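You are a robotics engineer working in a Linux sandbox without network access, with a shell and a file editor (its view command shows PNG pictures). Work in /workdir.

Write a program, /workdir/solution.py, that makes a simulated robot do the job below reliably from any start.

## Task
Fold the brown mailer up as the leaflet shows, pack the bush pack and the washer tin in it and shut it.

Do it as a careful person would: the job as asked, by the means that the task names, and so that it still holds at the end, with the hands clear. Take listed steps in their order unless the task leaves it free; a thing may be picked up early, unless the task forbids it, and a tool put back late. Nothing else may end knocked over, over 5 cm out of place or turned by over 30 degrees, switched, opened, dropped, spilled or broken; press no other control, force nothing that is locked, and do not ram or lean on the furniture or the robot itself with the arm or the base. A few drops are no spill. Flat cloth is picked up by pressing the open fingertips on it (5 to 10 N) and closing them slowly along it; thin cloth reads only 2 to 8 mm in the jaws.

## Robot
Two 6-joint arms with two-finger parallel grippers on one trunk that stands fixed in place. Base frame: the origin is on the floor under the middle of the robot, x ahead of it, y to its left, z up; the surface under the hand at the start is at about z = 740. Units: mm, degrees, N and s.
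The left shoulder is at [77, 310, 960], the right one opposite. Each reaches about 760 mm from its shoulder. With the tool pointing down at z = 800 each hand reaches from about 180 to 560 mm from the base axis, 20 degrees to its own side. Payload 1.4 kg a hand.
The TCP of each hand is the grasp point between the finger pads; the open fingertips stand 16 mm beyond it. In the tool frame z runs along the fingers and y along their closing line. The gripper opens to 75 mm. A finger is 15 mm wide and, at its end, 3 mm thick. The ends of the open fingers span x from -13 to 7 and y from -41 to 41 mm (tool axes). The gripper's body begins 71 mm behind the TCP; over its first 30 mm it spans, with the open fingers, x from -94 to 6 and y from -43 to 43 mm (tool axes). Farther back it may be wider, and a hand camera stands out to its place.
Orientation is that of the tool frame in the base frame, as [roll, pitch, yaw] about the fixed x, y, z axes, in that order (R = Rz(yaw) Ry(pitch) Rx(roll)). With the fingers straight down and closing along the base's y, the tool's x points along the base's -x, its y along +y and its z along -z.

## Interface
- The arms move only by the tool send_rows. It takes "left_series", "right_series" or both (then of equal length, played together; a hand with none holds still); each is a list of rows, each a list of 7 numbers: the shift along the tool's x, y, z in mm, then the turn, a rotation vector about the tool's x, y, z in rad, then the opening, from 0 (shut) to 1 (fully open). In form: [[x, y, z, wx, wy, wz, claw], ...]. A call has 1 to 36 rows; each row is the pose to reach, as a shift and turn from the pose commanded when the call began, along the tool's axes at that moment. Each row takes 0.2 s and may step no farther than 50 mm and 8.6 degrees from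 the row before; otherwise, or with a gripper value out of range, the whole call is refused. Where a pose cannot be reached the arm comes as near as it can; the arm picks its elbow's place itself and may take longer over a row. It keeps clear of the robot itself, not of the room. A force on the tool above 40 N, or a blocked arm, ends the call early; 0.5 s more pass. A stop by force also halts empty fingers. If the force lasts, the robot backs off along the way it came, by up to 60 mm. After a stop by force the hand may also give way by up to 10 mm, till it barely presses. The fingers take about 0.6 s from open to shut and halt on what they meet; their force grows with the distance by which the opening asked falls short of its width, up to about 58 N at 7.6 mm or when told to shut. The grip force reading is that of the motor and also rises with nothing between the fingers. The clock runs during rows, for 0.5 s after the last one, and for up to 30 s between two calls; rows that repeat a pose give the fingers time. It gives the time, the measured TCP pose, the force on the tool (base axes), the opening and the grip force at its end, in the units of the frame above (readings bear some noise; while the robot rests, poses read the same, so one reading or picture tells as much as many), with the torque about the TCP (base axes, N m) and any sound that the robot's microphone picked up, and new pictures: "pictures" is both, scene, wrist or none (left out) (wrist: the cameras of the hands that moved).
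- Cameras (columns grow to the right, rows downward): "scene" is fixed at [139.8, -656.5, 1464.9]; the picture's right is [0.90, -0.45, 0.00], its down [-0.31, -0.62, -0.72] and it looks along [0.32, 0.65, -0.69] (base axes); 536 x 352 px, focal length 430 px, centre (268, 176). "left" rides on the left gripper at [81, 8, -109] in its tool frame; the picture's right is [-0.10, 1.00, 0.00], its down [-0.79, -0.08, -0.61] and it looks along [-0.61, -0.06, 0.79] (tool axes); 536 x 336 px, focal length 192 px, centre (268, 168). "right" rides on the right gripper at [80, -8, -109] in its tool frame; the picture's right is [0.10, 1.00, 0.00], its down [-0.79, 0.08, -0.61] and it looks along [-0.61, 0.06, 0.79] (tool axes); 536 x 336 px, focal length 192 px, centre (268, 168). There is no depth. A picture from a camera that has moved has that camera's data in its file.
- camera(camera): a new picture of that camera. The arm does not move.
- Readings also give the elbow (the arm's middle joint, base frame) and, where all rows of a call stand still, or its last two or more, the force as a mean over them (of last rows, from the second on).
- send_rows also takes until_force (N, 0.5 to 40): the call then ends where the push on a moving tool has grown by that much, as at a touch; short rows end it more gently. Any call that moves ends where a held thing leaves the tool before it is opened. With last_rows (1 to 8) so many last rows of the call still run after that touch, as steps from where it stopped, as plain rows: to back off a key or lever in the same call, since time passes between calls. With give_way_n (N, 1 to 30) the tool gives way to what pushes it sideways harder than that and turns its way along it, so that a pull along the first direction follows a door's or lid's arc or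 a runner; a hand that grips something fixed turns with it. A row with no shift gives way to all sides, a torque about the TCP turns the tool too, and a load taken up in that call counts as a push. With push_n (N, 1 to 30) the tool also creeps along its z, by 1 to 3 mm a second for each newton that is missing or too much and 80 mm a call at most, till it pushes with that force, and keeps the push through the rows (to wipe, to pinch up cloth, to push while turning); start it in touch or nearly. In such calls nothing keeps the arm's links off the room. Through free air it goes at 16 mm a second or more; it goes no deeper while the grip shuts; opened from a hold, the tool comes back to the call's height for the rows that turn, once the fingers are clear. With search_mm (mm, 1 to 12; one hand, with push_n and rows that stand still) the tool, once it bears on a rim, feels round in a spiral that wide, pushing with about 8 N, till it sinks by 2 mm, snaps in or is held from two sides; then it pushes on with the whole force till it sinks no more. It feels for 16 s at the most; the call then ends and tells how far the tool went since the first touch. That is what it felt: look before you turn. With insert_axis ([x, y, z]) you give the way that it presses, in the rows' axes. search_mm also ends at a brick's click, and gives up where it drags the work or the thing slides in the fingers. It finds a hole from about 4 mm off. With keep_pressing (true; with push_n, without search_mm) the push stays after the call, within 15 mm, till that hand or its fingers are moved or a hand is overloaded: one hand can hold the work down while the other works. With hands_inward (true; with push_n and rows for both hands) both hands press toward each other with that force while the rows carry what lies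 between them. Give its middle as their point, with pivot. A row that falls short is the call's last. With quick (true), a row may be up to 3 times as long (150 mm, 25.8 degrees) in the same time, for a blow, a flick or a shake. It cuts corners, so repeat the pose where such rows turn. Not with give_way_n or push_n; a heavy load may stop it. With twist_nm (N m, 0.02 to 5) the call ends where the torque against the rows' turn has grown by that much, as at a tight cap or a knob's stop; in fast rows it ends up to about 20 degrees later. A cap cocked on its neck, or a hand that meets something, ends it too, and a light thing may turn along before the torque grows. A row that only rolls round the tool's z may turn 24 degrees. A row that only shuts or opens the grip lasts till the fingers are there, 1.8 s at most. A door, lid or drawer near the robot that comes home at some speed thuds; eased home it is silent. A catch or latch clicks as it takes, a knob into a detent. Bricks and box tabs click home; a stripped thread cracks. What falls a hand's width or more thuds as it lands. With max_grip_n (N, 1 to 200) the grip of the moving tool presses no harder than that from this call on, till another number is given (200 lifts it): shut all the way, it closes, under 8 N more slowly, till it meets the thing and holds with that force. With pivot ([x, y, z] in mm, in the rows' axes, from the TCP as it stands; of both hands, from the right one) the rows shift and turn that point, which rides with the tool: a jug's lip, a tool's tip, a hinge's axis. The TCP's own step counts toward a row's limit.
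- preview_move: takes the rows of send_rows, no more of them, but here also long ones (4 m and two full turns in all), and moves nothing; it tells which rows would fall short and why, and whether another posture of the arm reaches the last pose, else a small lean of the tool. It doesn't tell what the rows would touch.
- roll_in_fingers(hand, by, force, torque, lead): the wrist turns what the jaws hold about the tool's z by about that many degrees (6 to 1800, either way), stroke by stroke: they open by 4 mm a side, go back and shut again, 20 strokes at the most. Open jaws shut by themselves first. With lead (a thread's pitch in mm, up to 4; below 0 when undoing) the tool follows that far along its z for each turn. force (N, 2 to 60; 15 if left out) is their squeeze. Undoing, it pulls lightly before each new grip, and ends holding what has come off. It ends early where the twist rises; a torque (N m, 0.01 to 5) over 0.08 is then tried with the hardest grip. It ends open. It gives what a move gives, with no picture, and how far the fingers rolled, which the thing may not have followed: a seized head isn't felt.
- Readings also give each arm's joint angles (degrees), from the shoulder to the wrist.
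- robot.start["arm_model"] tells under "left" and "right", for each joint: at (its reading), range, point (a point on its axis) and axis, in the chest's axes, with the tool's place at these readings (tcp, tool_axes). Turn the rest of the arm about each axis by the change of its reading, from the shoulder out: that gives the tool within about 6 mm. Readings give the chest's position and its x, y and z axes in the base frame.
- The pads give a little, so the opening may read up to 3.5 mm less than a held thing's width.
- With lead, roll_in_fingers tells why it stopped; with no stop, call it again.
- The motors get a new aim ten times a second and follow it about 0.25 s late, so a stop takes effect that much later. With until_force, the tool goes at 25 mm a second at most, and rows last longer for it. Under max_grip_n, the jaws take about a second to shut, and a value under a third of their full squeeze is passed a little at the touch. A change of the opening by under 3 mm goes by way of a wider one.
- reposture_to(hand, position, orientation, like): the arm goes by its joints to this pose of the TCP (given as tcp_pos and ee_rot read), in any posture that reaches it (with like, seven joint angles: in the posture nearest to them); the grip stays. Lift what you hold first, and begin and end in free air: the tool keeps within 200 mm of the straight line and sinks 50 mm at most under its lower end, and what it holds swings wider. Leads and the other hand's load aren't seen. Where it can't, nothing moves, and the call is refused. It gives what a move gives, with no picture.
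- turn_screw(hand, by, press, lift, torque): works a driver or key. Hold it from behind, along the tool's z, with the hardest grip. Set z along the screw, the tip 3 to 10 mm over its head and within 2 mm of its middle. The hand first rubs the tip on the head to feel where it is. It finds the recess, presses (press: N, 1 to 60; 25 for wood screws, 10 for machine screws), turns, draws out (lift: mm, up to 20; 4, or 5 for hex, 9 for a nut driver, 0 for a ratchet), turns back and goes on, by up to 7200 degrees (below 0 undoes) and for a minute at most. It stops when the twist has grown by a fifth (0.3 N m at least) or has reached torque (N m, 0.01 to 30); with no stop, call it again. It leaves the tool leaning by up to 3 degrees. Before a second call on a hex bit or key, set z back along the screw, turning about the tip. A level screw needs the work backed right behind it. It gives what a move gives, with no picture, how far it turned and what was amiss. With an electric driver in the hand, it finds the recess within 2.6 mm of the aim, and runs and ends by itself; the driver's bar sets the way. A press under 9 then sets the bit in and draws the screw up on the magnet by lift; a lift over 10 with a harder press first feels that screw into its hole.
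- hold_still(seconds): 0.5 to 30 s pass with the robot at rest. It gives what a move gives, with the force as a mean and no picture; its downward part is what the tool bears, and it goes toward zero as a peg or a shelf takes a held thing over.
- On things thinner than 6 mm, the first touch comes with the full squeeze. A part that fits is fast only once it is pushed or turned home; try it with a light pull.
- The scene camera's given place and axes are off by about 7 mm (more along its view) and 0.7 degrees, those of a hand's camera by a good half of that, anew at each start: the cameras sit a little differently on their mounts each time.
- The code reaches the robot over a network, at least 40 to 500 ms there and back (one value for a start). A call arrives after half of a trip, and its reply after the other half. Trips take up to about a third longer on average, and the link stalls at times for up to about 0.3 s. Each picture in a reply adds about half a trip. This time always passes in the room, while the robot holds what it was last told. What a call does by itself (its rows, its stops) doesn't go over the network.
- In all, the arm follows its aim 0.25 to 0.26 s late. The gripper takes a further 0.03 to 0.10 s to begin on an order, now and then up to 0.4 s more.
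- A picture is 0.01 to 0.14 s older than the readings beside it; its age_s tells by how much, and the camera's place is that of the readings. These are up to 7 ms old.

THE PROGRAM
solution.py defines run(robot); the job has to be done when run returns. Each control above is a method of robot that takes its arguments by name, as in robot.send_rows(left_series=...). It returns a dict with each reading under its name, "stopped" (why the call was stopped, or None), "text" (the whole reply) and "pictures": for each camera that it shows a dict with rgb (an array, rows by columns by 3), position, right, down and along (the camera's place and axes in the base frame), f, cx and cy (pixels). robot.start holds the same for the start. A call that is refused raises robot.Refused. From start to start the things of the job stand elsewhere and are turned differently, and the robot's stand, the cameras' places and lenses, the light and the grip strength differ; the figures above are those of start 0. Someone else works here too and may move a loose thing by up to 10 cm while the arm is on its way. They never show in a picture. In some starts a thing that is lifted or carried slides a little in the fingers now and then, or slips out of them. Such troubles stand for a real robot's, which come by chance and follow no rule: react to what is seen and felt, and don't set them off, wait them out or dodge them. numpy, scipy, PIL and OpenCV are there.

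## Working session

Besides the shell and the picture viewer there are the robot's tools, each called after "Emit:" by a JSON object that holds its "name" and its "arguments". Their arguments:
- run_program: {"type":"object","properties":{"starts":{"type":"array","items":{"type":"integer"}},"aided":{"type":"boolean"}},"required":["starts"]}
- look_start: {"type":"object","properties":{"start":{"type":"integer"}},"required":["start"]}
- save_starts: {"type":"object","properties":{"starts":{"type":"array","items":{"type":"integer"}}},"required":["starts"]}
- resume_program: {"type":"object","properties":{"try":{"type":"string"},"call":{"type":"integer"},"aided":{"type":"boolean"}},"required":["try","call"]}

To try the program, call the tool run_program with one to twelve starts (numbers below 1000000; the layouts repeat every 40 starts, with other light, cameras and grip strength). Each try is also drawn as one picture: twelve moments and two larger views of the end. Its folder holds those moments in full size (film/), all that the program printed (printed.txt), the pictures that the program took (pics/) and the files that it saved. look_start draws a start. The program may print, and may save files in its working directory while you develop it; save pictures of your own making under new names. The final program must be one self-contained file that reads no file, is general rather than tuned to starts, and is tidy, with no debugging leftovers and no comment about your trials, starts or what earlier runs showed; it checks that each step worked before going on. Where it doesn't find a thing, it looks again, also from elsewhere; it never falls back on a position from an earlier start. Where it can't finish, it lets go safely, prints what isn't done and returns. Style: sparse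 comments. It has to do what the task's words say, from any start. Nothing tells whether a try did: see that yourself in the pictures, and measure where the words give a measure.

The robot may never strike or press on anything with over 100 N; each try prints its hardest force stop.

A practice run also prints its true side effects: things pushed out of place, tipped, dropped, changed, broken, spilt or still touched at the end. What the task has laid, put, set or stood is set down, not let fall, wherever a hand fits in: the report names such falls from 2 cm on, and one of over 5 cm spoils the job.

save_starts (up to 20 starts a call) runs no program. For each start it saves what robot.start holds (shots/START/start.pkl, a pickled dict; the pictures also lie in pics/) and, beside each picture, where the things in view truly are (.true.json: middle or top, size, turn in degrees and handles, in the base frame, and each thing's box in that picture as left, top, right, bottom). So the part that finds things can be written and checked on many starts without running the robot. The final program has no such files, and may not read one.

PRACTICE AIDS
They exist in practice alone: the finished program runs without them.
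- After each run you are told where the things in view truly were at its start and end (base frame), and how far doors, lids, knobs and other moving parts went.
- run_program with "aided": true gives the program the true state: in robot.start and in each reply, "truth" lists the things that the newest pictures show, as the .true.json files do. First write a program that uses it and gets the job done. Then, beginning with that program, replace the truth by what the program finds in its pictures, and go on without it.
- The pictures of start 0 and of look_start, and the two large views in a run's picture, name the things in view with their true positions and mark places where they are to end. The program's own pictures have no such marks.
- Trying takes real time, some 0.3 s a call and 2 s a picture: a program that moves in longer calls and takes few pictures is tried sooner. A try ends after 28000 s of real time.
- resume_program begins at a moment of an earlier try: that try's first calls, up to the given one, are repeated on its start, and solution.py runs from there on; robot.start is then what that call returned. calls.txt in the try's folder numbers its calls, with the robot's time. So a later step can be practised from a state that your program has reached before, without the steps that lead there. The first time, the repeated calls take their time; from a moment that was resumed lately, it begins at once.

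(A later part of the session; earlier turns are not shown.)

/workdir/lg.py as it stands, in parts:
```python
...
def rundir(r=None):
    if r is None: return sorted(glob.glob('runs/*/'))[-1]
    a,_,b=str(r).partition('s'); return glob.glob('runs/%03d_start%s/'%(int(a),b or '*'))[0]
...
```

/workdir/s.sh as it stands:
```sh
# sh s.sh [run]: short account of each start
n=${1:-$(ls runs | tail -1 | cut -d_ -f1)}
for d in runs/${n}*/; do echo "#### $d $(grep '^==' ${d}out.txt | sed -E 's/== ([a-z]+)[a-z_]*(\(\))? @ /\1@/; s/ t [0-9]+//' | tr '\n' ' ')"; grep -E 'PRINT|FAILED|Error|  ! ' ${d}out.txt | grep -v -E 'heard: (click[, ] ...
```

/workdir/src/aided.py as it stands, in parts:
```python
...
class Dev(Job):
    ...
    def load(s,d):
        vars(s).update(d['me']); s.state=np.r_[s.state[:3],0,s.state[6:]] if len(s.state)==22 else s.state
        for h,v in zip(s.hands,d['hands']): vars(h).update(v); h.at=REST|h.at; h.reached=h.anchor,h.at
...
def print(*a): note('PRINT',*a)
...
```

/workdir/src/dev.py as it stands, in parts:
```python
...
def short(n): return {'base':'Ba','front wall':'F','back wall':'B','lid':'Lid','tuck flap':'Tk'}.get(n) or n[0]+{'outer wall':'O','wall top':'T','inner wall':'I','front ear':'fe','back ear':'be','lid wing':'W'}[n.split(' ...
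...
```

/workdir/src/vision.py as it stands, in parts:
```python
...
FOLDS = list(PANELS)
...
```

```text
start 106: the program ran to its end; ended at 1103 s after 540 calls; force stops 1, the hardest at 45 N; side effects: none; picture: runs/066_start106/film.png
truly, at the start (base frame, mm): brown mailer middle [451.0, 27.0, 741.0], turned -126.0 degrees; bush pack middle [636.0, 383.0, 750.0], turned -70.0 degrees; brown mailer inside top [454.0, 25.0, 743.0], turned -126.0 degrees; washer tin middle [502.0, -244.0, 749.0], turned 80.0 degrees; brown mailer right front ear middle [318.0, -12.0, 741.0], turned to -0.0 degrees (shut 90.0, open 0.0); brown mailer right inner wall middle [339.0, -129.0, 741.0], turned to 0.0 degrees (shut 90.0, open 0.0); brown mailer right wall top middle [360.0, -101.0, 741.0], turned to 0.0 degrees (shut 90.0, open 0.0); brown mailer right outer wall middle [381.0, -71.0, 741.0], turned to -0.0 degrees (shut 90.0, open 0.0); brown mailer front wall middle [381.0, 77.0, 741.0], turned to 0.0 degrees (shut 90.0, open 0.0); brown mailer right back ear middle [457.0, -111.0, 741.0], turned to 0.0 degrees (shut 90.0, open 0.0); sealing sleeve middle [423.0, 560.0, 749.0], turned -90.0 degrees; sealing sleeve middle [419.0, 620.0, 749.0], turned -90.0 degrees; test nipple middle [492.0, 580.0, 766.0], turned -90.0 degrees; brown mailer back wall middle [521.0, -23.0, 741.0], turned to -0.0 degrees (shut 90.0, open 0.0); sealing sleeve middle [423.0, 680.0, 749.0], turned -90.0 degrees; blanking slide middle [491.0, 665.0, 799.0], turned -90.0 degrees
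truly, at the end (base frame, mm): brown mailer right wall top middle [353.0, -80.0, 807.0], turned to 79.7 degrees (shut 90.0, open 0.0); brown mailer left wall top middle [352.0, 90.0, 807.0], turned to 79.6 degrees (shut 90.0, open 0.0); brown mailer right outer wall middle [353.0, -84.0, 774.0], turned to 89.6 degrees (shut 90.0, open 0.0); brown mailer right inner wall middle [353.0, -76.0, 776.0], turned to 99.5 degrees (shut 90.0, open 0.0); brown mailer left outer wall middle [352.0, 93.0, 774.0], turned to 89.7 degrees (shut 90.0, open 0.0); brown mailer left inner wall middle [352.0, 86.0, 776.0], turned to 99.7 degrees (shut 90.0, open 0.0); brown mailer lid middle [355.0, 5.0, 804.0], turned to 93.4 degrees (shut 90.0, open 0.0); sealing sleeve middle [423.0, 560.0, 749.0], turned -90.0 degrees; brown mailer front wall middle [298.0, 4.0, 774.0], turned to 89.1 degrees (shut 90.0, open 0.0); brown mailer tuck flap middle [302.0, 5.0, 773.0], turned to 85.9 degrees (shut 90.0, open 0.0); test nipple middle [492.0, 580.0, 766.0], turned -90.0 degrees; sealing sleeve middle [419.0, 620.0, 749.0], turned -90.0 degrees; test nipple middle [540.0, 580.0, 766.0], turned -90.0 degrees; nipple holder middle [540.0, 580.0, 750.0], turned -90.0 degrees; blanking slide middle [491.0, 665.0, 799.0], turned -90.0 degrees; test nipple middle [588.0, 580.0, 766.0], turned -90.0 degrees
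truly, parts that move: brown mailer right front ear turns from 90 (shut) to 0 (open) degrees: -0 at the start, -24.1 to 161.4 on the way, 89.5 at the end; brown mailer right inner wall turns from 90 (shut) to 0 (open) degrees: 0 at the start, 0 to 112.5 on the way, 99.5 at the end; brown mailer right wall top turns from 90 (shut) to 0 (open) degrees: 0 at the start, 0 to 98.2 on the way, 79.7 at the end; brown mailer right outer wall turns from 90 (shut) to 0 (open) degrees: -0 at the start, -0 to 90.4 on the way, 89.6 at the end; brown mailer front wall turns from 90 (shut) to 0 (open) degrees: 0 at the start, 0 to 146.8 on the way, 89.1 at the end; brown mailer right back ear turns from 90 (shut) to 0 (open) degrees: 0 at the start, -25.5 to 149.3 on the way, 89.5 at the end; brown mailer back wall turns from 90 (shut) to 0 (open) degrees: -0 at the start, -0 to 147 on the way, 89.1 at the end; brown mailer left front ear turns from 90 (shut) to 0 (open) degrees: -0 at the start, -24.1 to 161 on the way, 89.5 at the end

start 73: the program ran to its end; ended at 1140 s after 595 calls; force stops 0; side effects: none; picture: runs/066_start73/film.png
truly, at the start (base frame, mm): brown mailer middle [446.0, -77.0, 741.0], turned -61.0 degrees; bush pack middle [541.0, 206.0, 750.0], turned -167.0 degrees; brown mailer inside top [450.0, -75.0, 743.0], turned -61.0 degrees; washer tin middle [679.0, -288.0, 749.0], turned 81.0 degrees; sealing sleeve middle [469.0, 470.0, 749.0], turned -90.0 degrees; sealing sleeve middle [473.0, 410.0, 749.0], turned -90.0 degrees; blanking slide middle [541.0, 515.0, 799.0], turned -90.0 degrees; test nipple middle [542.0, 430.0, 766.0], turned -90.0 degrees; blanking slide middle [589.0, 515.0, 799.0], turned -90.0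 degrees; test nipple middle [590.0, 430.0, 766.0], turned -90.0 degrees; nipple holder middle [590.0, 430.0, 750.0], turned -90.0 degrees; slide holder middle [590.0, 515.0, 755.0], turned -90.0 degrees; test nipple middle [638.0, 430.0, 766.0], turned -90.0 degrees; brown mailer left inner wall middle [354.0, 91.0, 741.0], turned to 0.0 degrees (shut 90.0, open 0.0); clamp bar middle [430.0, 760.0, 746.0], turned -90.0 degrees; brown mailer right front ear middle [423.0, -213.0, 741.0], turned to -0.0 degrees (shut 90.0, open 0.0)
truly, at the end (base frame, mm): brown mailer right wall top middle [364.0, -93.0, 807.0], turned to 80.1 degrees (shut 90.0, open 0.0); brown mailer left wall top middle [376.0, 77.0, 807.0], turned to 79.8 degrees (shut 90.0, open 0.0); sealing sleeve middle [473.0, 410.0, 749.0], turned -90.0 degrees; brown mailer right outer wall middle [363.0, -96.0, 774.0], turned to 89.6 degrees (shut 90.0, open 0.0); brown mailer left outer wall middle [376.0, 80.0, 774.0], turned to 89.6 degrees (shut 90.0, open 0.0); brown mailer right inner wall middle [364.0, -89.0, 776.0], turned to 99.1 degrees (shut 90.0, open 0.0); brown mailer left inner wall middle [376.0, 73.0, 776.0], turned to 99.5 degrees (shut 90.0, open 0.0); sealing sleeve middle [469.0, 470.0, 749.0], turned -90.0 degrees; test nipple middle [542.0, 430.0, 766.0], turned -90.0 degrees; blanking slide middle [541.0, 515.0, 799.0], turned -90.0 degrees; sealing sleeve middle [473.0, 530.0, 749.0], turned -90.0 degrees; brown mailer lid middle [372.0, -8.0, 804.0], turned to 93.3 degrees (shut 90.0, open 0.0); test nipple middle [590.0, 430.0, 766.0], turned -90.0 degrees; brown mailer front wall middle [316.0, -4.0, 774.0], turned to 89.1 degrees (shut 90.0, open 0.0); brown mailer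 tuck flap middle [320.0, -4.0, 773.0], turned to 86.1 degrees (shut 90.0, open 0.0); nipple holder middle [590.0, 430.0, 750.0], turned -90.0 degrees
truly, parts that move: brown mailer left inner wall turns from 90 (shut) to 0 (open) degrees: 0 at the start, 0 to 112.3 on the way, 99.5 at the end; brown mailer right front ear turns from 90 (shut) to 0 (open) degrees: -0 at the start, -23.3 to 160.9 on the way, 89.5 at the end; brown mailer front wall turns from 90 (shut) to 0 (open) degrees: 0 at the start, -0.3 to 146.5 on the way, 89.1 at the end; brown mailer right wall top turns from 90 (shut) to 0 (open) degrees: 0 at the start, -0.1 to 97.6 on the way, 80.1 at the end; brown mailer right outer wall turns from 90 (shut) to 0 (open) degrees: -0 at the start, -0 to 90.4 on the way, 89.6 at the end; brown mailer right inner wall turns from 90 (shut) to 0 (open) degrees: 0 at the start, -0.1 to 108 on the way, 99.1 at the end; brown mailer left front ear turns from 90 (shut) to 0 (open) degrees: -0 at the start, -23.3 to 161.4 on the way, 89.5 at the end; brown mailer left wall top turns from 90 (shut) to 0 (open) degrees: 0 at the start, -0.6 to 98.2 on the way, 79.8 at the end

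start 71: the program ran to its end; ended at 982 s after 531 calls; force stops 1, the hardest at 42 N; side effects: none; picture: runs/066_start71/film.png
truly, at the start (base frame, mm): brown mailer middle [396.0, 80.0, 741.0], turned 139.0 degrees; bush pack middle [411.0, 294.0, 750.0], turned 4.0 degrees; brown mailer inside top [393.0, 77.0, 743.0], turned 139.0 degrees; washer tin middle [391.0, -323.0, 749.0], turned -137.0 degrees; brown mailer right front ear middle [370.0, 215.0, 741.0], turned to -0.0 degrees (shut 90.0, open 0.0); brown mailer left lid wing middle [359.0, -116.0, 741.0], turned to 0.0 degrees (shut 90.0, open 0.0); brown mailer right outer wall middle [305.0, 160.0, 741.0], turned to -0.0 degrees (shut 90.0, open 0.0); brown mailer lid middle [283.0, -49.0, 741.0], turned to -0.0 degrees (shut 90.0, open 0.0); brown mailer right wall top middle [278.0, 183.0, 741.0], turned to 0.0 degrees (shut 90.0, open 0.0); brown mailer tuck flap middle [229.0, -110.0, 741.0], turned to -0.0 degrees (shut 90.0, open 0.0); brown mailer right inner wall middle [252.0, 207.0, 741.0], turned to 0.0 degrees (shut 90.0, open 0.0); brown mailer left back ear middle [421.0, -56.0, 741.0], turned to 0.0 degrees (shut 90.0, open 0.0); brown mailer back wall middle [339.0, 15.0, 741.0], turned to -0.0 degrees (shut 90.0, open 0.0); brown mailer front wall middle [453.0, 144.0, 741.0], turned to 0.0 degrees (shut 90.0, open 0.0); brown mailer right back ear middle [258.0, 88.0, 741.0], turned to 0.0 degrees (shut 90.0, open 0.0); brown mailer right lid wing middle [207.0, 18.0, 741.0], turned to 0.0 degrees (shut 90.0, open 0.0)
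truly, at the end (base frame, mm): brown mailer middle [398.0, 1.0, 742.0], turned -90.0 degrees; bush pack middle [504.0, 286.0, 750.0], turned 2.0 degrees; brown mailer inside top [402.0, 1.0, 744.0], turned -90.0 degrees; washer tin middle [494.0, -299.0, 749.0], turned -137.0 degrees; brown mailer left wall top middle [399.0, 132.0, 795.0], turned to 23.3 degrees (shut 90.0, open 0.0); brown mailer left inner wall middle [399.0, 106.0, 815.0], turned to 74.2 degrees (shut 90.0, open 0.0); brown mailer right wall top middle [398.0, -83.0, 809.0], turned to 79.5 degrees (shut 90.0, open 0.0); brown mailer left outer wall middle [399.0, 110.0, 767.0], turned to 51.2 degrees (shut 90.0, open 0.0); brown mailer left lid wing middle [501.0, 103.0, 849.0], turned to 0.0 degrees (shut 90.0, open 0.0); brown mailer right lid wing middle [500.0, -99.0, 851.0], turned to 0.3 degrees (shut 90.0, open 0.0); brown mailer left front ear middle [369.0, 85.0, 773.0], turned to 93.4 degrees (shut 90.0, open 0.0); sealing sleeve middle [323.0, 510.0, 749.0], turned -90.0 degrees; brown mailer right outer wall middle [398.0, -87.0, 776.0], turned to 89.6 degrees (shut 90.0, open 0.0); brown mailer right inner wall middle [398.0, -80.0, 778.0], turned to 99.8 degrees (shut 90.0, open 0.0); brown mailer left back ear middle [444.0, 89.0, 780.0], turned to 84.8 degrees (shut 90.0, open 0.0); test nipple middle [392.0, 530.0, 766.0], turned -90.0 degrees
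truly, parts that move: brown mailer right front ear turns from 90 (shut) to 0 (open) degrees: -0 at the start, -14.9 to 155.5 on the way, 89.5 at the end; brown mailer left lid wing turns from 90 (shut) to 0 (open) degrees: 0 at the start, 0 to 0 on the way, 0 at the end; brown mailer right outer wall turns from 90 (shut) to 0 (open) degrees: -0 at the start, -0 to 90.4 on the way, 89.6 at the end; brown mailer lid turns from 90 (shut) to 0 (open) degrees: -0 at the start, -1.6 to 8.3 on the way, 0.1 at the end; brown mailer right wall top turns from 90 (shut) to 0 (open) degrees: 0 at the start, 0 to 98.4 on the way, 79.5 at the end; brown mailer tuck flap turns from 90 (shut) to 0 (open) degrees: -0 at the start, -0 to 0.9 on the way, 0.6 at the end; brown mailer right inner wall turns from 90 (shut) to 0 (open) degrees: 0 at the start, 0 to 113.6 on the way, 99.8 at the end; brown mailer left back ear turns from 90 (shut) to 0 (open) degrees: 0 at the start, -42.1 to 154.8 on the way, 84.8 at the end

start 49: the program ran to its end; ended at 1019 s after 566 calls; force stops 1, the hardest at 42 N; side effects: none; picture: runs/066_start49/film.png
truly, at the start (base frame, mm): brown mailer middle [440.0, -103.0, 741.0], turned -8.0 degrees; bush pack middle [332.0, 187.0, 750.0], turned 151.0 degrees; brown mailer inside top [440.0, -99.0, 743.0], turned -8.0 degrees; washer tin middle [656.0, -267.0, 749.0], turned -63.0 degrees; brown mailer left front ear middle [320.0, -172.0, 741.0], turned to -0.0 degrees (shut 90.0, open 0.0); brown mailer front wall middle [427.0, -188.0, 741.0], turned to 0.0 degrees (shut 90.0, open 0.0); brown mailer left outer wall middle [320.0, -86.0, 741.0], turned to -0.0 degrees (shut 90.0, open 0.0); brown mailer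 left wall top middle [284.0, -80.0, 741.0], turned to -0.0 degrees (shut 90.0, open 0.0); brown mailer left inner wall middle [250.0, -75.0, 741.0], turned to -0.0 degrees (shut 90.0, open 0.0); brown mailer left lid wing middle [364.0, 81.0, 741.0], turned to 0.0 degrees (shut 90.0, open 0.0); brown mailer left back ear middle [344.0, -3.0, 741.0], turned to 0.0 degrees (shut 90.0, open 0.0); brown mailer right front ear middle [535.0, -203.0, 741.0], turned to -0.0 degrees (shut 90.0, open 0.0); brown mailer back wall middle [452.0, -17.0, 741.0], turned to -0.0 degrees (shut 90.0, open 0.0); brown mailer right outer wall middle [559.0, -120.0, 741.0], turned to -0.0 degrees (shut 90.0, open 0.0); brown mailer lid middle [464.0, 67.0, 741.0], turned to -0.0 degrees (shut 90.0, open 0.0); brown mailer right wall top middle [595.0, -125.0, 741.0], turned to 0.0 degrees (shut 90.0, open 0.0)
truly, at the end (base frame, mm): brown mailer right wall top middle [300.0, -122.0, 807.0], turned to 80.1 degrees (shut 90.0, open 0.0); brown mailer right back ear middle [333.0, -132.0, 775.0], turned to 89.4 degrees (shut 90.0, open 0.0); brown mailer right outer wall middle [299.0, -125.0, 774.0], turned to 89.6 degrees (shut 90.0, open 0.0); brown mailer right lid wing middle [313.0, -116.0, 780.0], turned to 92.4 degrees (shut 90.0, open 0.0); brown mailer right inner wall middle [301.0, -118.0, 776.0], turned to 99.1 degrees (shut 90.0, open 0.0); brown mailer right front ear middle [267.0, -111.0, 775.0], turned to 89.7 degrees (shut 90.0, open 0.0); brown mailer lid middle [334.0, -43.0, 804.0], turned to 99.4 degrees (shut 90.0, open 0.0); sealing sleeve middle [423.0, 510.0, 749.0], turned -90.0 degrees; brown mailer left wall top middle [350.0, 41.0, 807.0], turned to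 78.7 degrees (shut 90.0, open 0.0); brown mailer back wall middle [381.0, -57.0, 774.0], turned to 83.1 degrees (shut 90.0, open 0.0); brown mailer left front ear middle [317.0, 51.0, 775.0], turned to 89.4 degrees (shut 90.0, open 0.0); brown mailer left outer wall middle [351.0, 44.0, 774.0], turned to 89.5 degrees (shut 90.0, open 0.0); brown mailer left inner wall middle [349.0, 38.0, 776.0], turned to 100.5 degrees (shut 90.0, open 0.0); brown mailer tuck flap middle [280.0, -27.0, 773.0], turned to 79.2 degrees (shut 90.0, open 0.0); test nipple middle [492.0, 530.0, 766.0], turned -90.0 degrees; brown mailer front wall middle [269.0, -23.0, 773.0], turned to 82.4 degrees (shut 90.0, open 0.0)
truly, parts that move: brown mailer left front ear turns from 90 (shut) to 0 (open) degrees: -0 at the start, -24.5 to 161.5 on the way, 89.4 at the end; brown mailer front wall turns from 90 (shut) to 0 (open) degrees: 0 at the start, -0.1 to 147 on the way, 82.4 at the end; brown mailer left outer wall turns from 90 (shut) to 0 (open) degrees: -0 at the start, -0.3 to 90.4 on the way, 89.5 at the end; brown mailer left wall top turns from 90 (shut) to 0 (open) degrees: -0 at the start, -0.6 to 85.1 on the way, 78.7 at the end; brown mailer left inner wall turns from 90 (shut) to 0 (open) degrees: -0 at the start, -0 to 116.2 on the way, 100.5 at the end; brown mailer left lid wing turns from 90 (shut) to 0 (open) degrees: 0 at the start, 0 to 159.3 on the way, 94.1 at the end; brown mailer left back ear turns from 90 (shut) to 0 (open) degrees: 0 at the start, -71.1 to 0.1 on the way, -60.9 at the end; brown mailer right front ear turns from 90 (shut) to 0 (open) degrees: -0 at the start, -24.5 to 161.8 on the way, 89.7 at the end

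start 54: the program ran to its end; ended at 474 s after 421 calls; force stops 0; side effects: none; picture: runs/066_start54/film.png
truly, at the start (base frame, mm): brown mailer middle [291.0, 4.0, 741.0], turned -79.0 degrees; bush pack middle [410.0, 208.0, 750.0], turned 133.0 degrees; brown mailer inside top [295.0, 5.0, 743.0], turned -79.0 degrees; washer tin middle [440.0, -287.0, 749.0], turned -15.0 degrees; brown mailer left outer wall middle [267.0, 123.0, 741.0], turned to -0.0 degrees (shut 90.0, open 0.0); brown mailer left back ear middle [353.0, 128.0, 741.0], turned to 0.0 degrees (shut 90.0, open 0.0); brown mailer left wall top middle [260.0, 158.0, 741.0], turned to 0.0 degrees (shut 90.0, open 0.0); brown mailer left inner wall middle [253.0, 192.0, 741.0], turned to 0.0 degrees (shut 90.0, open 0.0); brown mailer left front ear middle [186.0, 94.0, 741.0], turned to -0.0 degrees (shut 90.0, open 0.0); brown mailer left lid wing middle [439.0, 137.0, 741.0], turned to 0.0 degrees (shut 90.0, open 0.0); brown mailer back wall middle [376.0, 21.0, 741.0], turned to -0.0 degrees (shut 90.0, open 0.0); brown mailer lid middle [459.0, 38.0, 741.0], turned to -0.0 degrees (shut 90.0, open 0.0); brown mailer front wall middle [207.0, -13.0, 741.0], turned to 0.0 degrees (shut 90.0, open 0.0); brown mailer right back ear middle [396.0, -86.0, 741.0], turned to 0.0 degrees (shut 90.0, open 0.0); brown mailer tuck flap middle [539.0, 54.0, 741.0], turned to -0.0 degrees (shut 90.0, open 0.0); brown mailer right outer wall middle [315.0, -115.0, 741.0], turned to -0.0 degrees (shut 90.0, open 0.0)
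truly, at the end (base frame, mm): brown mailer middle [356.0, 0.0, 772.0], turned -96.0 degrees; bush pack middle [499.0, 288.0, 750.0], turned 180.0 degrees; brown mailer inside top [360.0, 0.0, 771.0], turned -96.0 degrees; washer tin middle [496.0, -294.0, 749.0], turned -16.0 degrees; brown mailer right inner wall middle [336.0, -191.0, 773.0], turned to 0.0 degrees (shut 90.0, open 0.0); brown mailer left inner wall middle [377.0, 191.0, 773.0], turned to 0.0 degrees (shut 90.0, open 0.0); brown mailer left front ear middle [298.0, 116.0, 820.0], turned to 0.8 degrees (shut 90.0, open 0.0); brown mailer right wall top middle [340.0, -156.0, 772.0], turned to 0.2 degrees (shut 90.0, open 0.0); brown mailer left wall top middle [373.0, 156.0, 773.0], turned to 0.0 degrees (shut 90.0, open 0.0); brown mailer right front ear middle [275.0, -100.0, 820.0], turned to 0.5 degrees (shut 90.0, open 0.0); brown mailer right outer wall middle [343.0, -120.0, 772.0], turned to 0.1 degrees (shut 90.0, open 0.0); brown mailer left outer wall middle [369.0, 121.0, 773.0], turned to 0.6 degrees (shut 90.0, open 0.0); brown mailer right back ear middle [420.0, -116.0, 747.0], turned to 1.2 degrees (shut 90.0, open 0.0); test nipple middle [342.0, 530.0, 766.0], turned -90.0 degrees; sealing sleeve middle [273.0, 510.0, 749.0], turned -90.0 degrees; test nipple middle [390.0, 530.0, 766.0], turned -90.0 degrees
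truly, parts that move: brown mailer left outer wall turns from 90 (shut) to 0 (open) degrees: -0 at the start, -0 to 0.8 on the way, 0.6 at the end; brown mailer left back ear turns from 90 (shut) to 0 (open) degrees: 0 at the start, 0 to 0.4 on the way, 0.4 at the end; brown mailer left wall top turns from 90 (shut) to 0 (open) degrees: 0 at the start, 0 to 0 on the way, 0 at the end; brown mailer left inner wall turns from 90 (shut) to 0 (open) degrees: 0 at the start, 0 to 0 on the way, 0 at the end; brown mailer left front ear turns from 90 (shut) to 0 (open) degrees: -0 at the start, -0 to 0.8 on the way, 0.8 at the end; brown mailer left lid wing turns from 90 (shut) to 0 (open) degrees: 0 at the start, 0 to 0 on the way, 0 at the end; brown mailer back wall turns from 90 (shut) to 0 (open) degrees: -0 at the start, -0 to 92.4 on the way, 42.1 at the end; brown mailer lid turns from 90 (shut) to 0 (open) degrees: -0 at the start, -1.4 to 8.1 on the way, 0.5 at the end

start 79: the program ran to its end; ended at 1055 s after 530 calls; force stops 1, the hardest at 41 N; side effects: none; picture: runs/066_start79/film.png
truly, at the start (base frame, mm): brown mailer middle [432.0, 118.0, 741.0], turned -8.0 degrees; bush pack middle [599.0, 381.0, 750.0], turned -66.0 degrees; brown mailer inside top [432.0, 121.0, 743.0], turned -8.0 degrees; washer tin middle [311.0, -242.0, 749.0], turned -154.0 degrees; brown mailer left front ear middle [313.0, 48.0, 741.0], turned to -0.0 degrees (shut 90.0, open 0.0); sealing sleeve middle [373.0, 510.0, 749.0], turned -90.0 degrees; brown mailer front wall middle [421.0, 32.0, 741.0], turned to 0.0 degrees (shut 90.0, open 0.0); brown mailer left wall top middle [276.0, 138.0, 741.0], turned to -0.0 degrees (shut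 90.0, open 0.0); sealing sleeve middle [369.0, 570.0, 749.0], turned -90.0 degrees; brown mailer left outer wall middle [312.0, 134.0, 741.0], turned to -0.0 degrees (shut 90.0, open 0.0); brown mailer left inner wall middle [242.0, 143.0, 741.0], turned to -0.0 degrees (shut 90.0, open 0.0); sealing sleeve middle [373.0, 630.0, 749.0], turned -90.0 degrees; blanking slide middle [441.0, 615.0, 799.0], turned -90.0 degrees; test nipple middle [442.0, 530.0, 766.0], turned -90.0 degrees; brown mailer left lid wing middle [355.0, 301.0, 741.0], turned to 0.0 degrees (shut 90.0, open 0.0); brown mailer left back ear middle [335.0, 216.0, 741.0], turned to 0.0 degrees (shut 90.0, open 0.0)
truly, at the end (base frame, mm): brown mailer middle [403.0, -7.0, 743.0], turned -88.0 degrees; bush pack middle [405.0, 24.0, 754.0], turned 3.0 degrees; brown mailer inside top [407.0, -7.0, 744.0], turned -88.0 degrees; washer tin middle [404.0, -45.0, 753.0], turned 130.0 degrees; brown mailer left lid wing middle [493.0, 97.0, 855.0], turned to 0.9 degrees (shut 90.0, open 0.0); brown mailer left wall top middle [399.0, 78.0, 808.0], turned to 79.7 degrees (shut 90.0, open 0.0); brown mailer right wall top middle [404.0, -92.0, 809.0], turned to 74.2 degrees (shut 90.0, open 0.0); brown mailer right lid wing middle [500.0, -105.0, 855.0], turned to -0.0 degrees (shut 90.0, open 0.0); brown mailer left outer wall middle [399.0, 81.0, 775.0], turned to 89.7 degrees (shut 90.0, open 0.0); brown mailer right outer wall middle [405.0, -95.0, 775.0], turned to 89.8 degrees (shut 90.0, open 0.0); brown mailer left inner wall middle [399.0, 74.0, 777.0], turned to 99.6 degrees (shut 90.0, open 0.0); brown mailer right inner wall middle [405.0, -88.0, 778.0], turned to 105.0 degrees (shut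 90.0, open 0.0); sealing sleeve middle [373.0, 510.0, 749.0], turned -90.0 degrees; brown mailer left back ear middle [474.0, 102.0, 770.0], turned to -26.5 degrees (shut 90.0, open 0.0); brown mailer right back ear middle [481.0, -111.0, 770.0], turned to -26.5 degrees (shut 90.0, open 0.0); test nipple middle [442.0, 530.0, 766.0], turned -90.0 degrees
truly, parts that move: brown mailer left front ear turns from 90 (shut) to 0 (open) degrees: -0 at the start, -26.1 to 161.4 on the way, 89.5 at the end; brown mailer front wall turns from 90 (shut) to 0 (open) degrees: 0 at the start, 0 to 147.5 on the way, 91.1 at the end; brown mailer left wall top turns from 90 (shut) to 0 (open) degrees: -0 at the start, -0.6 to 99.2 on the way, 79.7 at the end; brown mailer left outer wall turns from 90 (shut) to 0 (open) degrees: -0 at the start, -0.3 to 90.5 on the way, 89.7 at the end; brown mailer left inner wall turns from 90 (shut) to 0 (open) degrees: -0 at the start, -0 to 106.6 on the way, 99.6 at the end; brown mailer left lid wing turns from 90 (shut) to 0 (open) degrees: 0 at the start, 0 to 0.9 on the way, 0.9 at the end; brown mailer left back ear turns from 90 (shut) to 0 (open) degrees: 0 at the start, -46.9 to 0 on the way, -26.5 at the end; brown mailer lid turns from 90 (shut) to 0 (open) degrees: -0 at the start, -1.7 to 7.8 on the way, 0.1 at the end

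start 69: the program ran to its end; ended at 1211 s after 577 calls; force stops 3, the hardest at 47 N; side effects: none; picture: runs/066_start69/film.png
truly, at the start (base frame, mm): brown mailer middle [469.0, 156.0, 741.0], turned 174.0 degrees; bush pack middle [384.0, 404.0, 750.0], turned -17.0 degrees; brown mailer inside top [468.0, 152.0, 743.0], turned 174.0 degrees; washer tin middle [653.0, -224.0, 749.0], turned 97.0 degrees; brown mailer right inner wall middle [278.0, 175.0, 741.0], turned to 0.0 degrees (shut 90.0, open 0.0); brown mailer right wall top middle [313.0, 171.0, 741.0], turned to 0.0 degrees (shut 90.0, open 0.0); brown mailer right outer wall middle [348.0, 168.0, 741.0], turned to -0.0 degrees (shut 90.0, open 0.0); brown mailer right front ear middle [369.0, 251.0, 741.0], turned to -0.0 degrees (shut 90.0, open 0.0); brown mailer right back ear middle [352.0, 82.0, 741.0], turned to 0.0 degrees (shut 90.0, open 0.0); brown mailer right lid wing middle [351.0, -5.0, 741.0], turned to 0.0 degrees (shut 90.0, open 0.0); brown mailer front wall middle [477.0, 242.0, 741.0], turned to 0.0 degrees (shut 90.0, open 0.0); brown mailer back wall middle [460.0, 70.0, 741.0], turned to -0.0 degrees (shut 90.0, open 0.0); brown mailer lid middle [452.0, -15.0, 741.0], turned to -0.0 degrees (shut 90.0, open 0.0); brown mailer tuck flap middle [444.0, -96.0, 741.0], turned to -0.0 degrees (shut 90.0, open 0.0); brown mailer left front ear middle [585.0, 230.0, 741.0], turned to -0.0 degrees (shut 90.0, open 0.0); brown mailer left outer wall middle [589.0, 144.0, 741.0], turned to -0.0 degrees (shut 90.0, open 0.0)
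truly, at the end (base frame, mm): brown mailer middle [393.0, 1.0, 742.0], turned -89.0 degrees; bush pack middle [396.0, 30.0, 754.0], turned 1.0 degrees; brown mailer inside top [397.0, 1.0, 744.0], turned -89.0 degrees; washer tin middle [392.0, -40.0, 753.0], turned 97.0 degrees; brown mailer left lid wing middle [475.0, 103.0, 857.0], turned to 1.3 degrees (shut 90.0, open 0.0); brown mailer right lid wing middle [478.0, -99.0, 857.0], turned to 1.2 degrees (shut 90.0, open 0.0); brown mailer left wall top middle [390.0, 86.0, 808.0], turned to 83.9 degrees (shut 90.0, open 0.0); brown mailer right wall top middle [393.0, -85.0, 808.0], turned to 82.9 degrees (shut 90.0, open 0.0); brown mailer left outer wall middle [391.0, 89.0, 775.0], turned to 89.6 degrees (shut 90.0, open 0.0); brown mailer right outer wall middle [394.0, -88.0, 775.0], turned to 89.6 degrees (shut 90.0, open 0.0); brown mailer left inner wall middle [391.0, 82.0, 776.0], turned to 95.4 degrees (shut 90.0, open 0.0); brown mailer right inner wall middle [394.0, -81.0, 776.0], turned to 96.4 degrees (shut 90.0, open 0.0); brown mailer left back ear middle [466.0, 106.0, 770.0], turned to -35.9 degrees (shut 90.0, open 0.0); brown mailer right back ear middle [470.0, -102.0, 770.0], turned to -36.2 degrees (shut 90.0, open 0.0); sealing sleeve middle [373.0, 560.0, 749.0], turned -90.0 degrees; brown mailer tuck flap middle [498.0, 2.0, 935.0], turned to -0.3 degrees (shut 90.0, open 0.0)
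truly, parts that move: brown mailer right inner wall turns from 90 (shut) to 0 (open) degrees: 0 at the start, 0 to 121.9 on the way, 96.4 at the end; brown mailer right wall top turns from 90 (shut) to 0 (open) degrees: 0 at the start, -0.1 to 99.4 on the way, 82.9 at the end; brown mailer right outer wall turns from 90 (shut) to 0 (open) degrees: -0 at the start, -0 to 90.5 on the way, 89.6 at the end; brown mailer right front ear turns from 90 (shut) to 0 (open) degrees: -0 at the start, -30.8 to 161.6 on the way, 89.5 at the end; brown mailer right back ear turns from 90 (shut) to 0 (open) degrees: 0 at the start, -55 to 1.1 on the way, -36.2 at the end; brown mailer right lid wing turns from 90 (shut) to 0 (open) degrees: 0 at the start, 0 to 2.7 on the way, 1.2 at the end; brown mailer front wall turns from 90 (shut) to 0 (open) degrees: 0 at the start, 0 to 149.2 on the way, 91.1 at the end; brown mailer back wall turns from 90 (shut) to 0 (open) degrees: -0 at the start, -0 to 155.2 on the way, 74.7 at the end

start 55: the program ran to its end; ended at 893 s after 504 calls; force stops 0; side effects: none; picture: runs/066_start55/film.png
truly, at the start (base frame, mm): brown mailer middle [404.0, -160.0, 741.0], turned -119.0 degrees; bush pack middle [576.0, 223.0, 750.0], turned -73.0 degrees; brown mailer inside top [407.0, -162.0, 743.0], turned -119.0 degrees; washer tin middle [640.0, -422.0, 749.0], turned -32.0 degrees; sealing sleeve middle [419.0, 420.0, 749.0], turned -90.0 degrees; sealing sleeve middle [423.0, 360.0, 749.0], turned -90.0 degrees; blanking slide middle [491.0, 465.0, 799.0], turned -90.0 degrees; sealing sleeve middle [423.0, 480.0, 749.0], turned -90.0 degrees; test nipple middle [492.0, 380.0, 766.0], turned -90.0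 degrees; brown mailer right inner wall middle [311.0, -328.0, 741.0], turned to 0.0 degrees (shut 90.0, open 0.0); blanking slide middle [539.0, 465.0, 799.0], turned -90.0 degrees; test nipple middle [540.0, 380.0, 766.0], turned -90.0 degrees; brown mailer right wall top middle [328.0, -297.0, 741.0], turned to 0.0 degrees (shut 90.0, open 0.0); nipple holder middle [540.0, 380.0, 750.0], turned -90.0 degrees; slide holder middle [540.0, 465.0, 755.0], turned -90.0 degrees; blanking slide middle [587.0, 465.0, 799.0], turned -90.0 degrees
truly, at the end (base frame, mm): sealing sleeve middle [423.0, 360.0, 749.0], turned -90.0 degrees; sealing sleeve middle [419.0, 420.0, 749.0], turned -90.0 degrees; test nipple middle [492.0, 380.0, 766.0], turned -90.0 degrees; brown mailer right wall top middle [352.0, -88.0, 807.0], turned to 79.7 degrees (shut 90.0, open 0.0); brown mailer left wall top middle [361.0, 83.0, 807.0], turned to 79.6 degrees (shut 90.0, open 0.0); blanking slide middle [491.0, 465.0, 799.0], turned -90.0 degrees; brown mailer right outer wall middle [352.0, -91.0, 774.0], turned to 89.7 degrees (shut 90.0, open 0.0); brown mailer left outer wall middle [361.0, 86.0, 774.0], turned to 89.7 degrees (shut 90.0, open 0.0); brown mailer right inner wall middle [352.0, -84.0, 776.0], turned to 99.6 degrees (shut 90.0, open 0.0); sealing sleeve middle [423.0, 480.0, 749.0], turned -90.0 degrees; brown mailer left inner wall middle [361.0, 79.0, 776.0], turned to 99.6 degrees (shut 90.0, open 0.0); test nipple middle [540.0, 380.0, 766.0], turned -90.0 degrees; nipple holder middle [540.0, 380.0, 750.0], turned -90.0 degrees; blanking slide middle [539.0, 465.0, 799.0], turned -90.0 degrees; test nipple middle [588.0, 380.0, 766.0], turned -90.0 degrees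; slide holder middle [540.0, 465.0, 755.0], turned -90.0 degrees
truly, parts that move: brown mailer right inner wall turns from 90 (shut) to 0 (open) degrees: 0 at the start, 0 to 113.4 on the way, 99.6 at the end; brown mailer right wall top turns from 90 (shut) to 0 (open) degrees: 0 at the start, 0 to 99 on the way, 79.7 at the end; brown mailer right outer wall turns from 90 (shut) to 0 (open) degrees: -0 at the start, -0 to 90.4 on the way, 89.7 at the end; brown mailer right back ear turns from 90 (shut) to 0 (open) degrees: 0 at the start, -26.9 to 152.9 on the way, 89.5 at the end; brown mailer right front ear turns from 90 (shut) to 0 (open) degrees: -0 at the start, -27.8 to 162.1 on the way, 89.5 at the end; brown mailer right lid wing turns from 90 (shut) to 0 (open) degrees: 0 at the start, 0 to 159.1 on the way, 93.8 at the end; brown mailer back wall turns from 90 (shut) to 0 (open) degrees: -0 at the start, -0 to 147.4 on the way, 89.4 at the end; brown mailer front wall turns from 90 (shut) to 0 (open) degrees: 0 at the start, 0 to 148.5 on the way, 89.1 at the end

start 63: the program ran to its end; ended at 921 s after 515 calls; force stops 1, the hardest at 48 N; side effects: none; picture: runs/066_start63/film.png
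truly, at the start (base frame, mm): brown mailer middle [471.0, 49.0, 741.0], turned -147.0 degrees; bush pack middle [334.0, 475.0, 750.0], turned 52.0 degrees; brown mailer inside top [474.0, 46.0, 743.0], turned -147.0 degrees; washer tin middle [502.0, -260.0, 749.0], turned -100.0 degrees; brown mailer front wall middle [424.0, 121.0, 741.0], turned to 0.0 degrees (shut 90.0, open 0.0); brown mailer right front ear middle [334.0, 61.0, 741.0], turned to -0.0 degrees (shut 90.0, open 0.0); brown mailer left front ear middle [516.0, 180.0, 741.0], turned to -0.0 degrees (shut 90.0, open 0.0); brown mailer right outer wall middle [370.0, -17.0, 741.0], turned to -0.0 degrees (shut 90.0, open 0.0); brown mailer right wall top middle [340.0, -37.0, 741.0], turned to 0.0 degrees (shut 90.0, open 0.0); brown mailer left outer wall middle [573.0, 116.0, 741.0], turned to -0.0 degrees (shut 90.0, open 0.0); brown mailer right inner wall middle [311.0, -56.0, 741.0], turned to 0.0 degrees (shut 90.0, open 0.0); brown mailer left wall top middle [603.0, 135.0, 741.0], turned to 0.0 degrees (shut 90.0, open 0.0); brown mailer back wall middle [519.0, -23.0, 741.0], turned to -0.0 degrees (shut 90.0, open 0.0); brown mailer left inner wall middle [632.0, 155.0, 741.0], turned to 0.0 degrees (shut 90.0, open 0.0); brown mailer right back ear middle [427.0, -82.0, 741.0], turned to 0.0 degrees (shut 90.0, open 0.0); brown mailer right lid wing middle [481.0, -150.0, 741.0], turned to 0.0 degrees (shut 90.0, open 0.0)
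truly, at the end (base frame, mm): brown mailer right wall top middle [310.0, -129.0, 807.0], turned to 79.7 degrees (shut 90.0, open 0.0); brown mailer right back ear middle [343.0, -138.0, 775.0], turned to 89.4 degrees (shut 90.0, open 0.0); brown mailer right outer wall middle [309.0, -132.0, 774.0], turned to 89.6 degrees (shut 90.0, open 0.0); brown mailer right lid wing middle [324.0, -123.0, 780.0], turned to 92.9 degrees (shut 90.0, open 0.0); brown mailer right inner wall middle [311.0, -125.0, 776.0], turned to 99.6 degrees (shut 90.0, open 0.0); brown mailer right front ear middle [277.0, -119.0, 775.0], turned to 89.4 degrees (shut 90.0, open 0.0); brown mailer lid middle [344.0, -50.0, 804.0], turned to 99.9 degrees (shut 90.0, open 0.0); brown mailer back wall middle [390.0, -63.0, 774.0], turned to 82.6 degrees (shut 90.0, open 0.0); brown mailer left wall top middle [359.0, 35.0, 807.0], turned to 78.8 degrees (shut 90.0, open 0.0); brown mailer left front ear middle [326.0, 45.0, 775.0], turned to 89.4 degrees (shut 90.0, open 0.0); brown mailer left outer wall middle [360.0, 38.0, 774.0], turned to 89.6 degrees (shut 90.0, open 0.0); brown mailer left inner wall middle [358.0, 31.0, 776.0], turned to 100.4 degrees (shut 90.0, open 0.0); brown mailer tuck flap middle [290.0, -33.0, 773.0], turned to 78.6 degrees (shut 90.0, open 0.0); brown mailer front wall middle [279.0, -30.0, 773.0], turned to 82.6 degrees (shut 90.0, open 0.0); sealing sleeve middle [423.0, 560.0, 749.0], turned -90.0 degrees; brown mailer left back ear middle [437.0, 24.0, 770.0], turned to -58.3 degrees (shut 90.0, open 0.0)
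truly, parts that move: brown mailer front wall turns from 90 (shut) to 0 (open) degrees: 0 at the start, 0 to 147.7 on the way, 82.6 at the end; brown mailer right front ear turns from 90 (shut) to 0 (open) degrees: -0 at the start, -26.9 to 161.8 on the way, 89.4 at the end; brown mailer left front ear turns from 90 (shut) to 0 (open) degrees: -0 at the start, -26.9 to 161.5 on the way, 89.4 at the end; brown mailer right outer wall turns from 90 (shut) to 0 (open) degrees: -0 at the start, -0 to 90.4 on the way, 89.6 at the end; brown mailer right wall top turns from 90 (shut) to 0 (open) degrees: 0 at the start, 0 to 99.1 on the way, 79.7 at the end; brown mailer left outer wall turns from 90 (shut) to 0 (open) degrees: -0 at the start, -0.4 to 90.4 on the way, 89.6 at the end; brown mailer right inner wall turns from 90 (shut) to 0 (open) degrees: 0 at the start, 0 to 113.5 on the way, 99.6 at the end; brown mailer left wall top turns from 90 (shut) to 0 (open) degrees: 0 at the start, -0.6 to 87.3 on the way, 78.8 at the end
```

```bash
cd /workdir; sh s.sh "" 5
```

```text
#### runs/066_start106/ get@0 raise@179 turn@274 lock@334 pack@374 prepare@450 shut@496 end@540 
  ! 59 stopped in row 3 (left hand): the force on the tool passed its limit at 45 N (the readings are from after the stop); the commanded
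PRINT While trying to bring the blank in front of the robot: stopped in row 3 (left hand): the force on the tool passed its limit at 45 N (the reading
#### runs/066_start121/ get@0 raise@178 turn@306 lock@366 pack@457 prepare@535 shut@581 end@625 
  ! 409 stopped in row 9 (right hand): the force on the tool passed its limit at 40 N (the readings are from after the stop); the commande
PRINT While trying to roll the left wall in: stopped in row 9 (right hand): the force on the tool passed its limit at 40 N (the readings are from afte
#### runs/066_start144/ get@0 raise@232 turn@312 lock@372 pack@412 prepare@480 
FAILED Unfinished('could not fold the tuck flap')
#### runs/066_start49/ get@0 raise@204 turn@283 lock@353 pack@393 prepare@461 shut@507 end@566 
  ! 245 stopped in row 15 (right hand): the force on the tool passed its limit at 42 N (the readings are from after the stop); the command
PRINT While trying to lift the front wall: stopped in row 15 (right hand): the force on the tool passed its limit at 42 N (the readings are from after
#### runs/066_start54/ get@0 raise@177 
PRINT While trying to bring the blank in front of the robot: the mailer is not clearly seen
FAILED Unfinished('could not bring the blank in front of the robot')
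#### runs/066_start55/ get@0 raise@178 turn@258 lock@318 pack@358 prepare@413 shut@459 end@504 
#### runs/066_start63/ get@0 raise@191 turn@270 lock@330 pack@370 prepare@425 shut@471 end@515 
  ! 232 stopped in row 15 (right hand): the force on the tool passed its limit at 48 N (the readings are from after the stop); the command
PRINT While trying to lift the front wall: stopped in row 15 (right hand): the force on the tool passed its limit at 48 N (the readings are from after
#### runs/066_start69/ get@0 raise@179 turn@316 lock@362 pack@425 prepare@480 
  ! 237 stopped in row 3 (right hand): the force on the tool passed its limit at 47 N (the readings are from after the stop); the commande
PRINT While trying to lift the front wall: stopped in row 3 (right hand): the force on the tool passed its limit at 47 N (the readings are from after 
  ! 265 stopped in row 3 (left hand): the force on the tool passed its limit at 42 N (the readings are from after the stop); the commanded
PRINT While trying to bring the blank in front of the robot: stopped in row 3 (left hand): the force on the tool passed its limit at 42 N (the reading
  ! 278 stopped in row 15 (right hand): the force on the tool passed its limit at 40 N (the readings are from after the stop); the command
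#### runs/066_start71/ get@0 raise@258 turn@363 lock@433 
  ! 482 stopped in row 31 (left hand): the force on the tool passed its limit at 42 N (the readings are from after the stop); the commande
PRINT While trying to roll the left wall in: stopped in row 31 (left hand): the force on the tool passed its limit at 42 N (the readings are from afte
FAILED Unfinished('could not roll the left wall in')
#### runs/066_start73/ get@0 raise@164 turn@285 lock@345 pack@385 prepare@461 shut@507 
FAILED Unfinished('could not press the lid home')
#### runs/066_start79/ get@0 raise@192 turn@286 lock@346 pack@388 prepare@456 
  ! 248 stopped in row 15 (right hand): the force on the tool passed its limit at 41 N (the readings are from after the stop); the command
PRINT While trying to lift the front wall: stopped in row 15 (right hand): the force on the tool passed its limit at 41 N (the readings are from after
  ! 249 right hand out of reach, approached as far as the arm can: row 1 (row 1: joint 4 at its end (1 is at the shoulder); short by 17.0 
  ! 250 right hand out of reach, approached as far as the arm can: row 1 (row 1: joint 4 at its end (1 is at the shoulder); short by 27.0 
FAILED Unfinished('could not fold the tuck flap')
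#### runs/066_start86/ get@0 raise@205 turn@309 lock@355 pack@397 prepare@462 
  ! 270 stopped in row 15 (right hand): the force on the tool passed its limit at 43 N (the readings are from after the stop); the command
PRINT While trying to lift the front wall: stopped in row 15 (right hand): the force on the tool passed its limit at 43 N (the readings are from after
  ! 271 right hand out of reach, approached as far as the arm can: row 1 (row 1: joint 4 at its end (1 is at the shoulder); short by 20.0 
  ! 272 right hand out of reach, approached as far as the arm can: row 1 (row 1: joint 4 at its end (1 is at the shoulder); short by 27.0 
FAILED Unfinished('could not fold the tuck flap')
```

```bash
cd /workdir; cat > an.py <<'E'
# python3 an.py run a b names: true/estimated angles at each inspection
from vis import *
import sys
for run in sys.argv[1].split(','):
    L=load(run); o=[]; names=[n for k in sys.argv[4:] for n in FOLDS if short(n)==k]
    marks={x.split()[1][:3]:int(x.split()[3]) for x in open(rundir(run)+'out.txt') if x.startswith('==')}
    a,b=(int(x) if x.isdigit() else marks.get(x,9999) for x in sys.argv[2:4]); last=None
    for l in L:
        if 'look' in l and a<=l['n']<=b:
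            k=l['look']; s=' '.join('%.0f'%k['known'].get(n,0)+('/%.0f'%k['after'][3+FOLDS.index(n)])*(n in k['k'].get('changed',())) for n in names)
            if s!=last and s.strip('-0 '): o.append('%d: %s'%(l['n'],s))
            last=s
    print(run,' | '.join(o))
E
python3 an.py 66s144,66s86,66s79,66s69,66s49,66s63,66s71,66s55,66s106,66s73,66s121 rai loc B rbe lbe | sed 's/ -\?0 -\?0 |/ |/g'
```

```text
66s144 250: 0 1 0 | 254: 10 1 0 | 269: 51 1 0 | 284: 47 1 0 | 295: 47 1 -27 | 299: 93 1 -27 | 319: 92 1 -27 | 340: 82 -23 -27 | 357: 82 -23 -24 | 361: 78 -23 -24 | 371: 78/92 -23 -24
66s86 227: 8 1 0 | 242: 47 1 0 | 251: 45 1 0 | 266: 44 1 0 | 280: 43 1 0 | 296: 43 1 -28 | 316: 93 1 -28 | 337: 88 -29 -28 | 354: 88/83 -29 -28
66s79 210: 0 1 0 | 214: 6 1 0 | 229: 10 1 0 | 244: 50 1 0 | 258: 49 1 0 | 269: 49 1 -24 | 273: 92 1 -24 | 314: 86 -22 -24 | 335: 80 -22 -24 | 345: 80/91 -22 -24
66s69 197: -0 1 0 | 201: 7 1 0 | 216: 8 1 0 | 231: 52 1 0 | 248: 46 1 0 | 270: 46 1 -2 | 299: 46 1 -30 | 303: 94 1 -30 | 323: 93 1 -30 | 344: 87 -30 -30 | 361: 87/83 -30 -30
66s49 222: 0 1 0 | 226: 11 1 0 | 241: 51 1 0 | 255: 46 1 0 | 266: 46 -22 -22 | 270: 91 -22 -22 | 300: 89 -22 -22 | 317: 89 90 -22 | 321: 78 90 -22 | 338: 78 90 -18 | 342: 77 90 -18 | 352: 77/91 90 -18
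66s63 209: 0 1 0 | 213: 8 1 0 | 228: 51 1 0 | 242: 48 1 0 | 253: 48 -23 -23 | 257: 91 -23 -23 | 294: 91 87 -23 | 298: 79 87 -23 | 315: 79 87 -18 | 319: 76 87 -18 | 329: 76/91 87 -18
66s71 276: -0 1 0 | 280: 9 1 0 | 291: 9 | 295: 22 | 310: 48 | 319: 46 | 334: 44 | 346: 44 -0 -21 | 350: 91 -0 -21 | 370: 90 -0 -21 | 391: 79 -0 -21 | 401: 79 -17 -21 | 418: 79 -17 92 | 422: 77 -17 92 | 432: 77/90 -17 92
66s55 181: -0 1 0 | 185: 0 1 0 | 200: 13 1 0 | 215: 50 1 0 | 230: 46 1 0 | 245: 88 1 -12 | 265: 87 1 -12 | 286: 75 91 -12 | 307: 75 90 93 | 317: 75/88 90 93
66s106 197: -0 1 0 | 201: 4 1 0 | 216: 21 1 0 | 231: 51 1 0 | 246: 48 1 0 | 257: 48 -12 -12 | 261: 87 -12 -12 | 298: 87 88 -12 | 302: 75 88 -12 | 319: 75 88 92 | 323: 74 88 92 | 333: 74/88 88 92
66s73 186: 0 1 0 | 201: 12 1 0 | 216: 51 1 0 | 231: 46 1 0 | 242: 46 1 -11 | 247: 87 1 -11 | 255: 87 -11 -11 | 260: 85 -11 -11 | 272: 84 -11 -11 | 313: 75 90 -11 | 334: 74 90 92 | 344: 74/86 90 92
66s121 200: 8 1 0 | 215: 18 1 0 | 230: 37 1 0 | 240: 36 1 0 | 262: 35 1 0 | 277: 33 1 0 | 293: 33 1 -12 | 313: 87 1 -12 | 334: 76 92 -12 | 355: 75 92 94 | 365: 75/88 92 94
```

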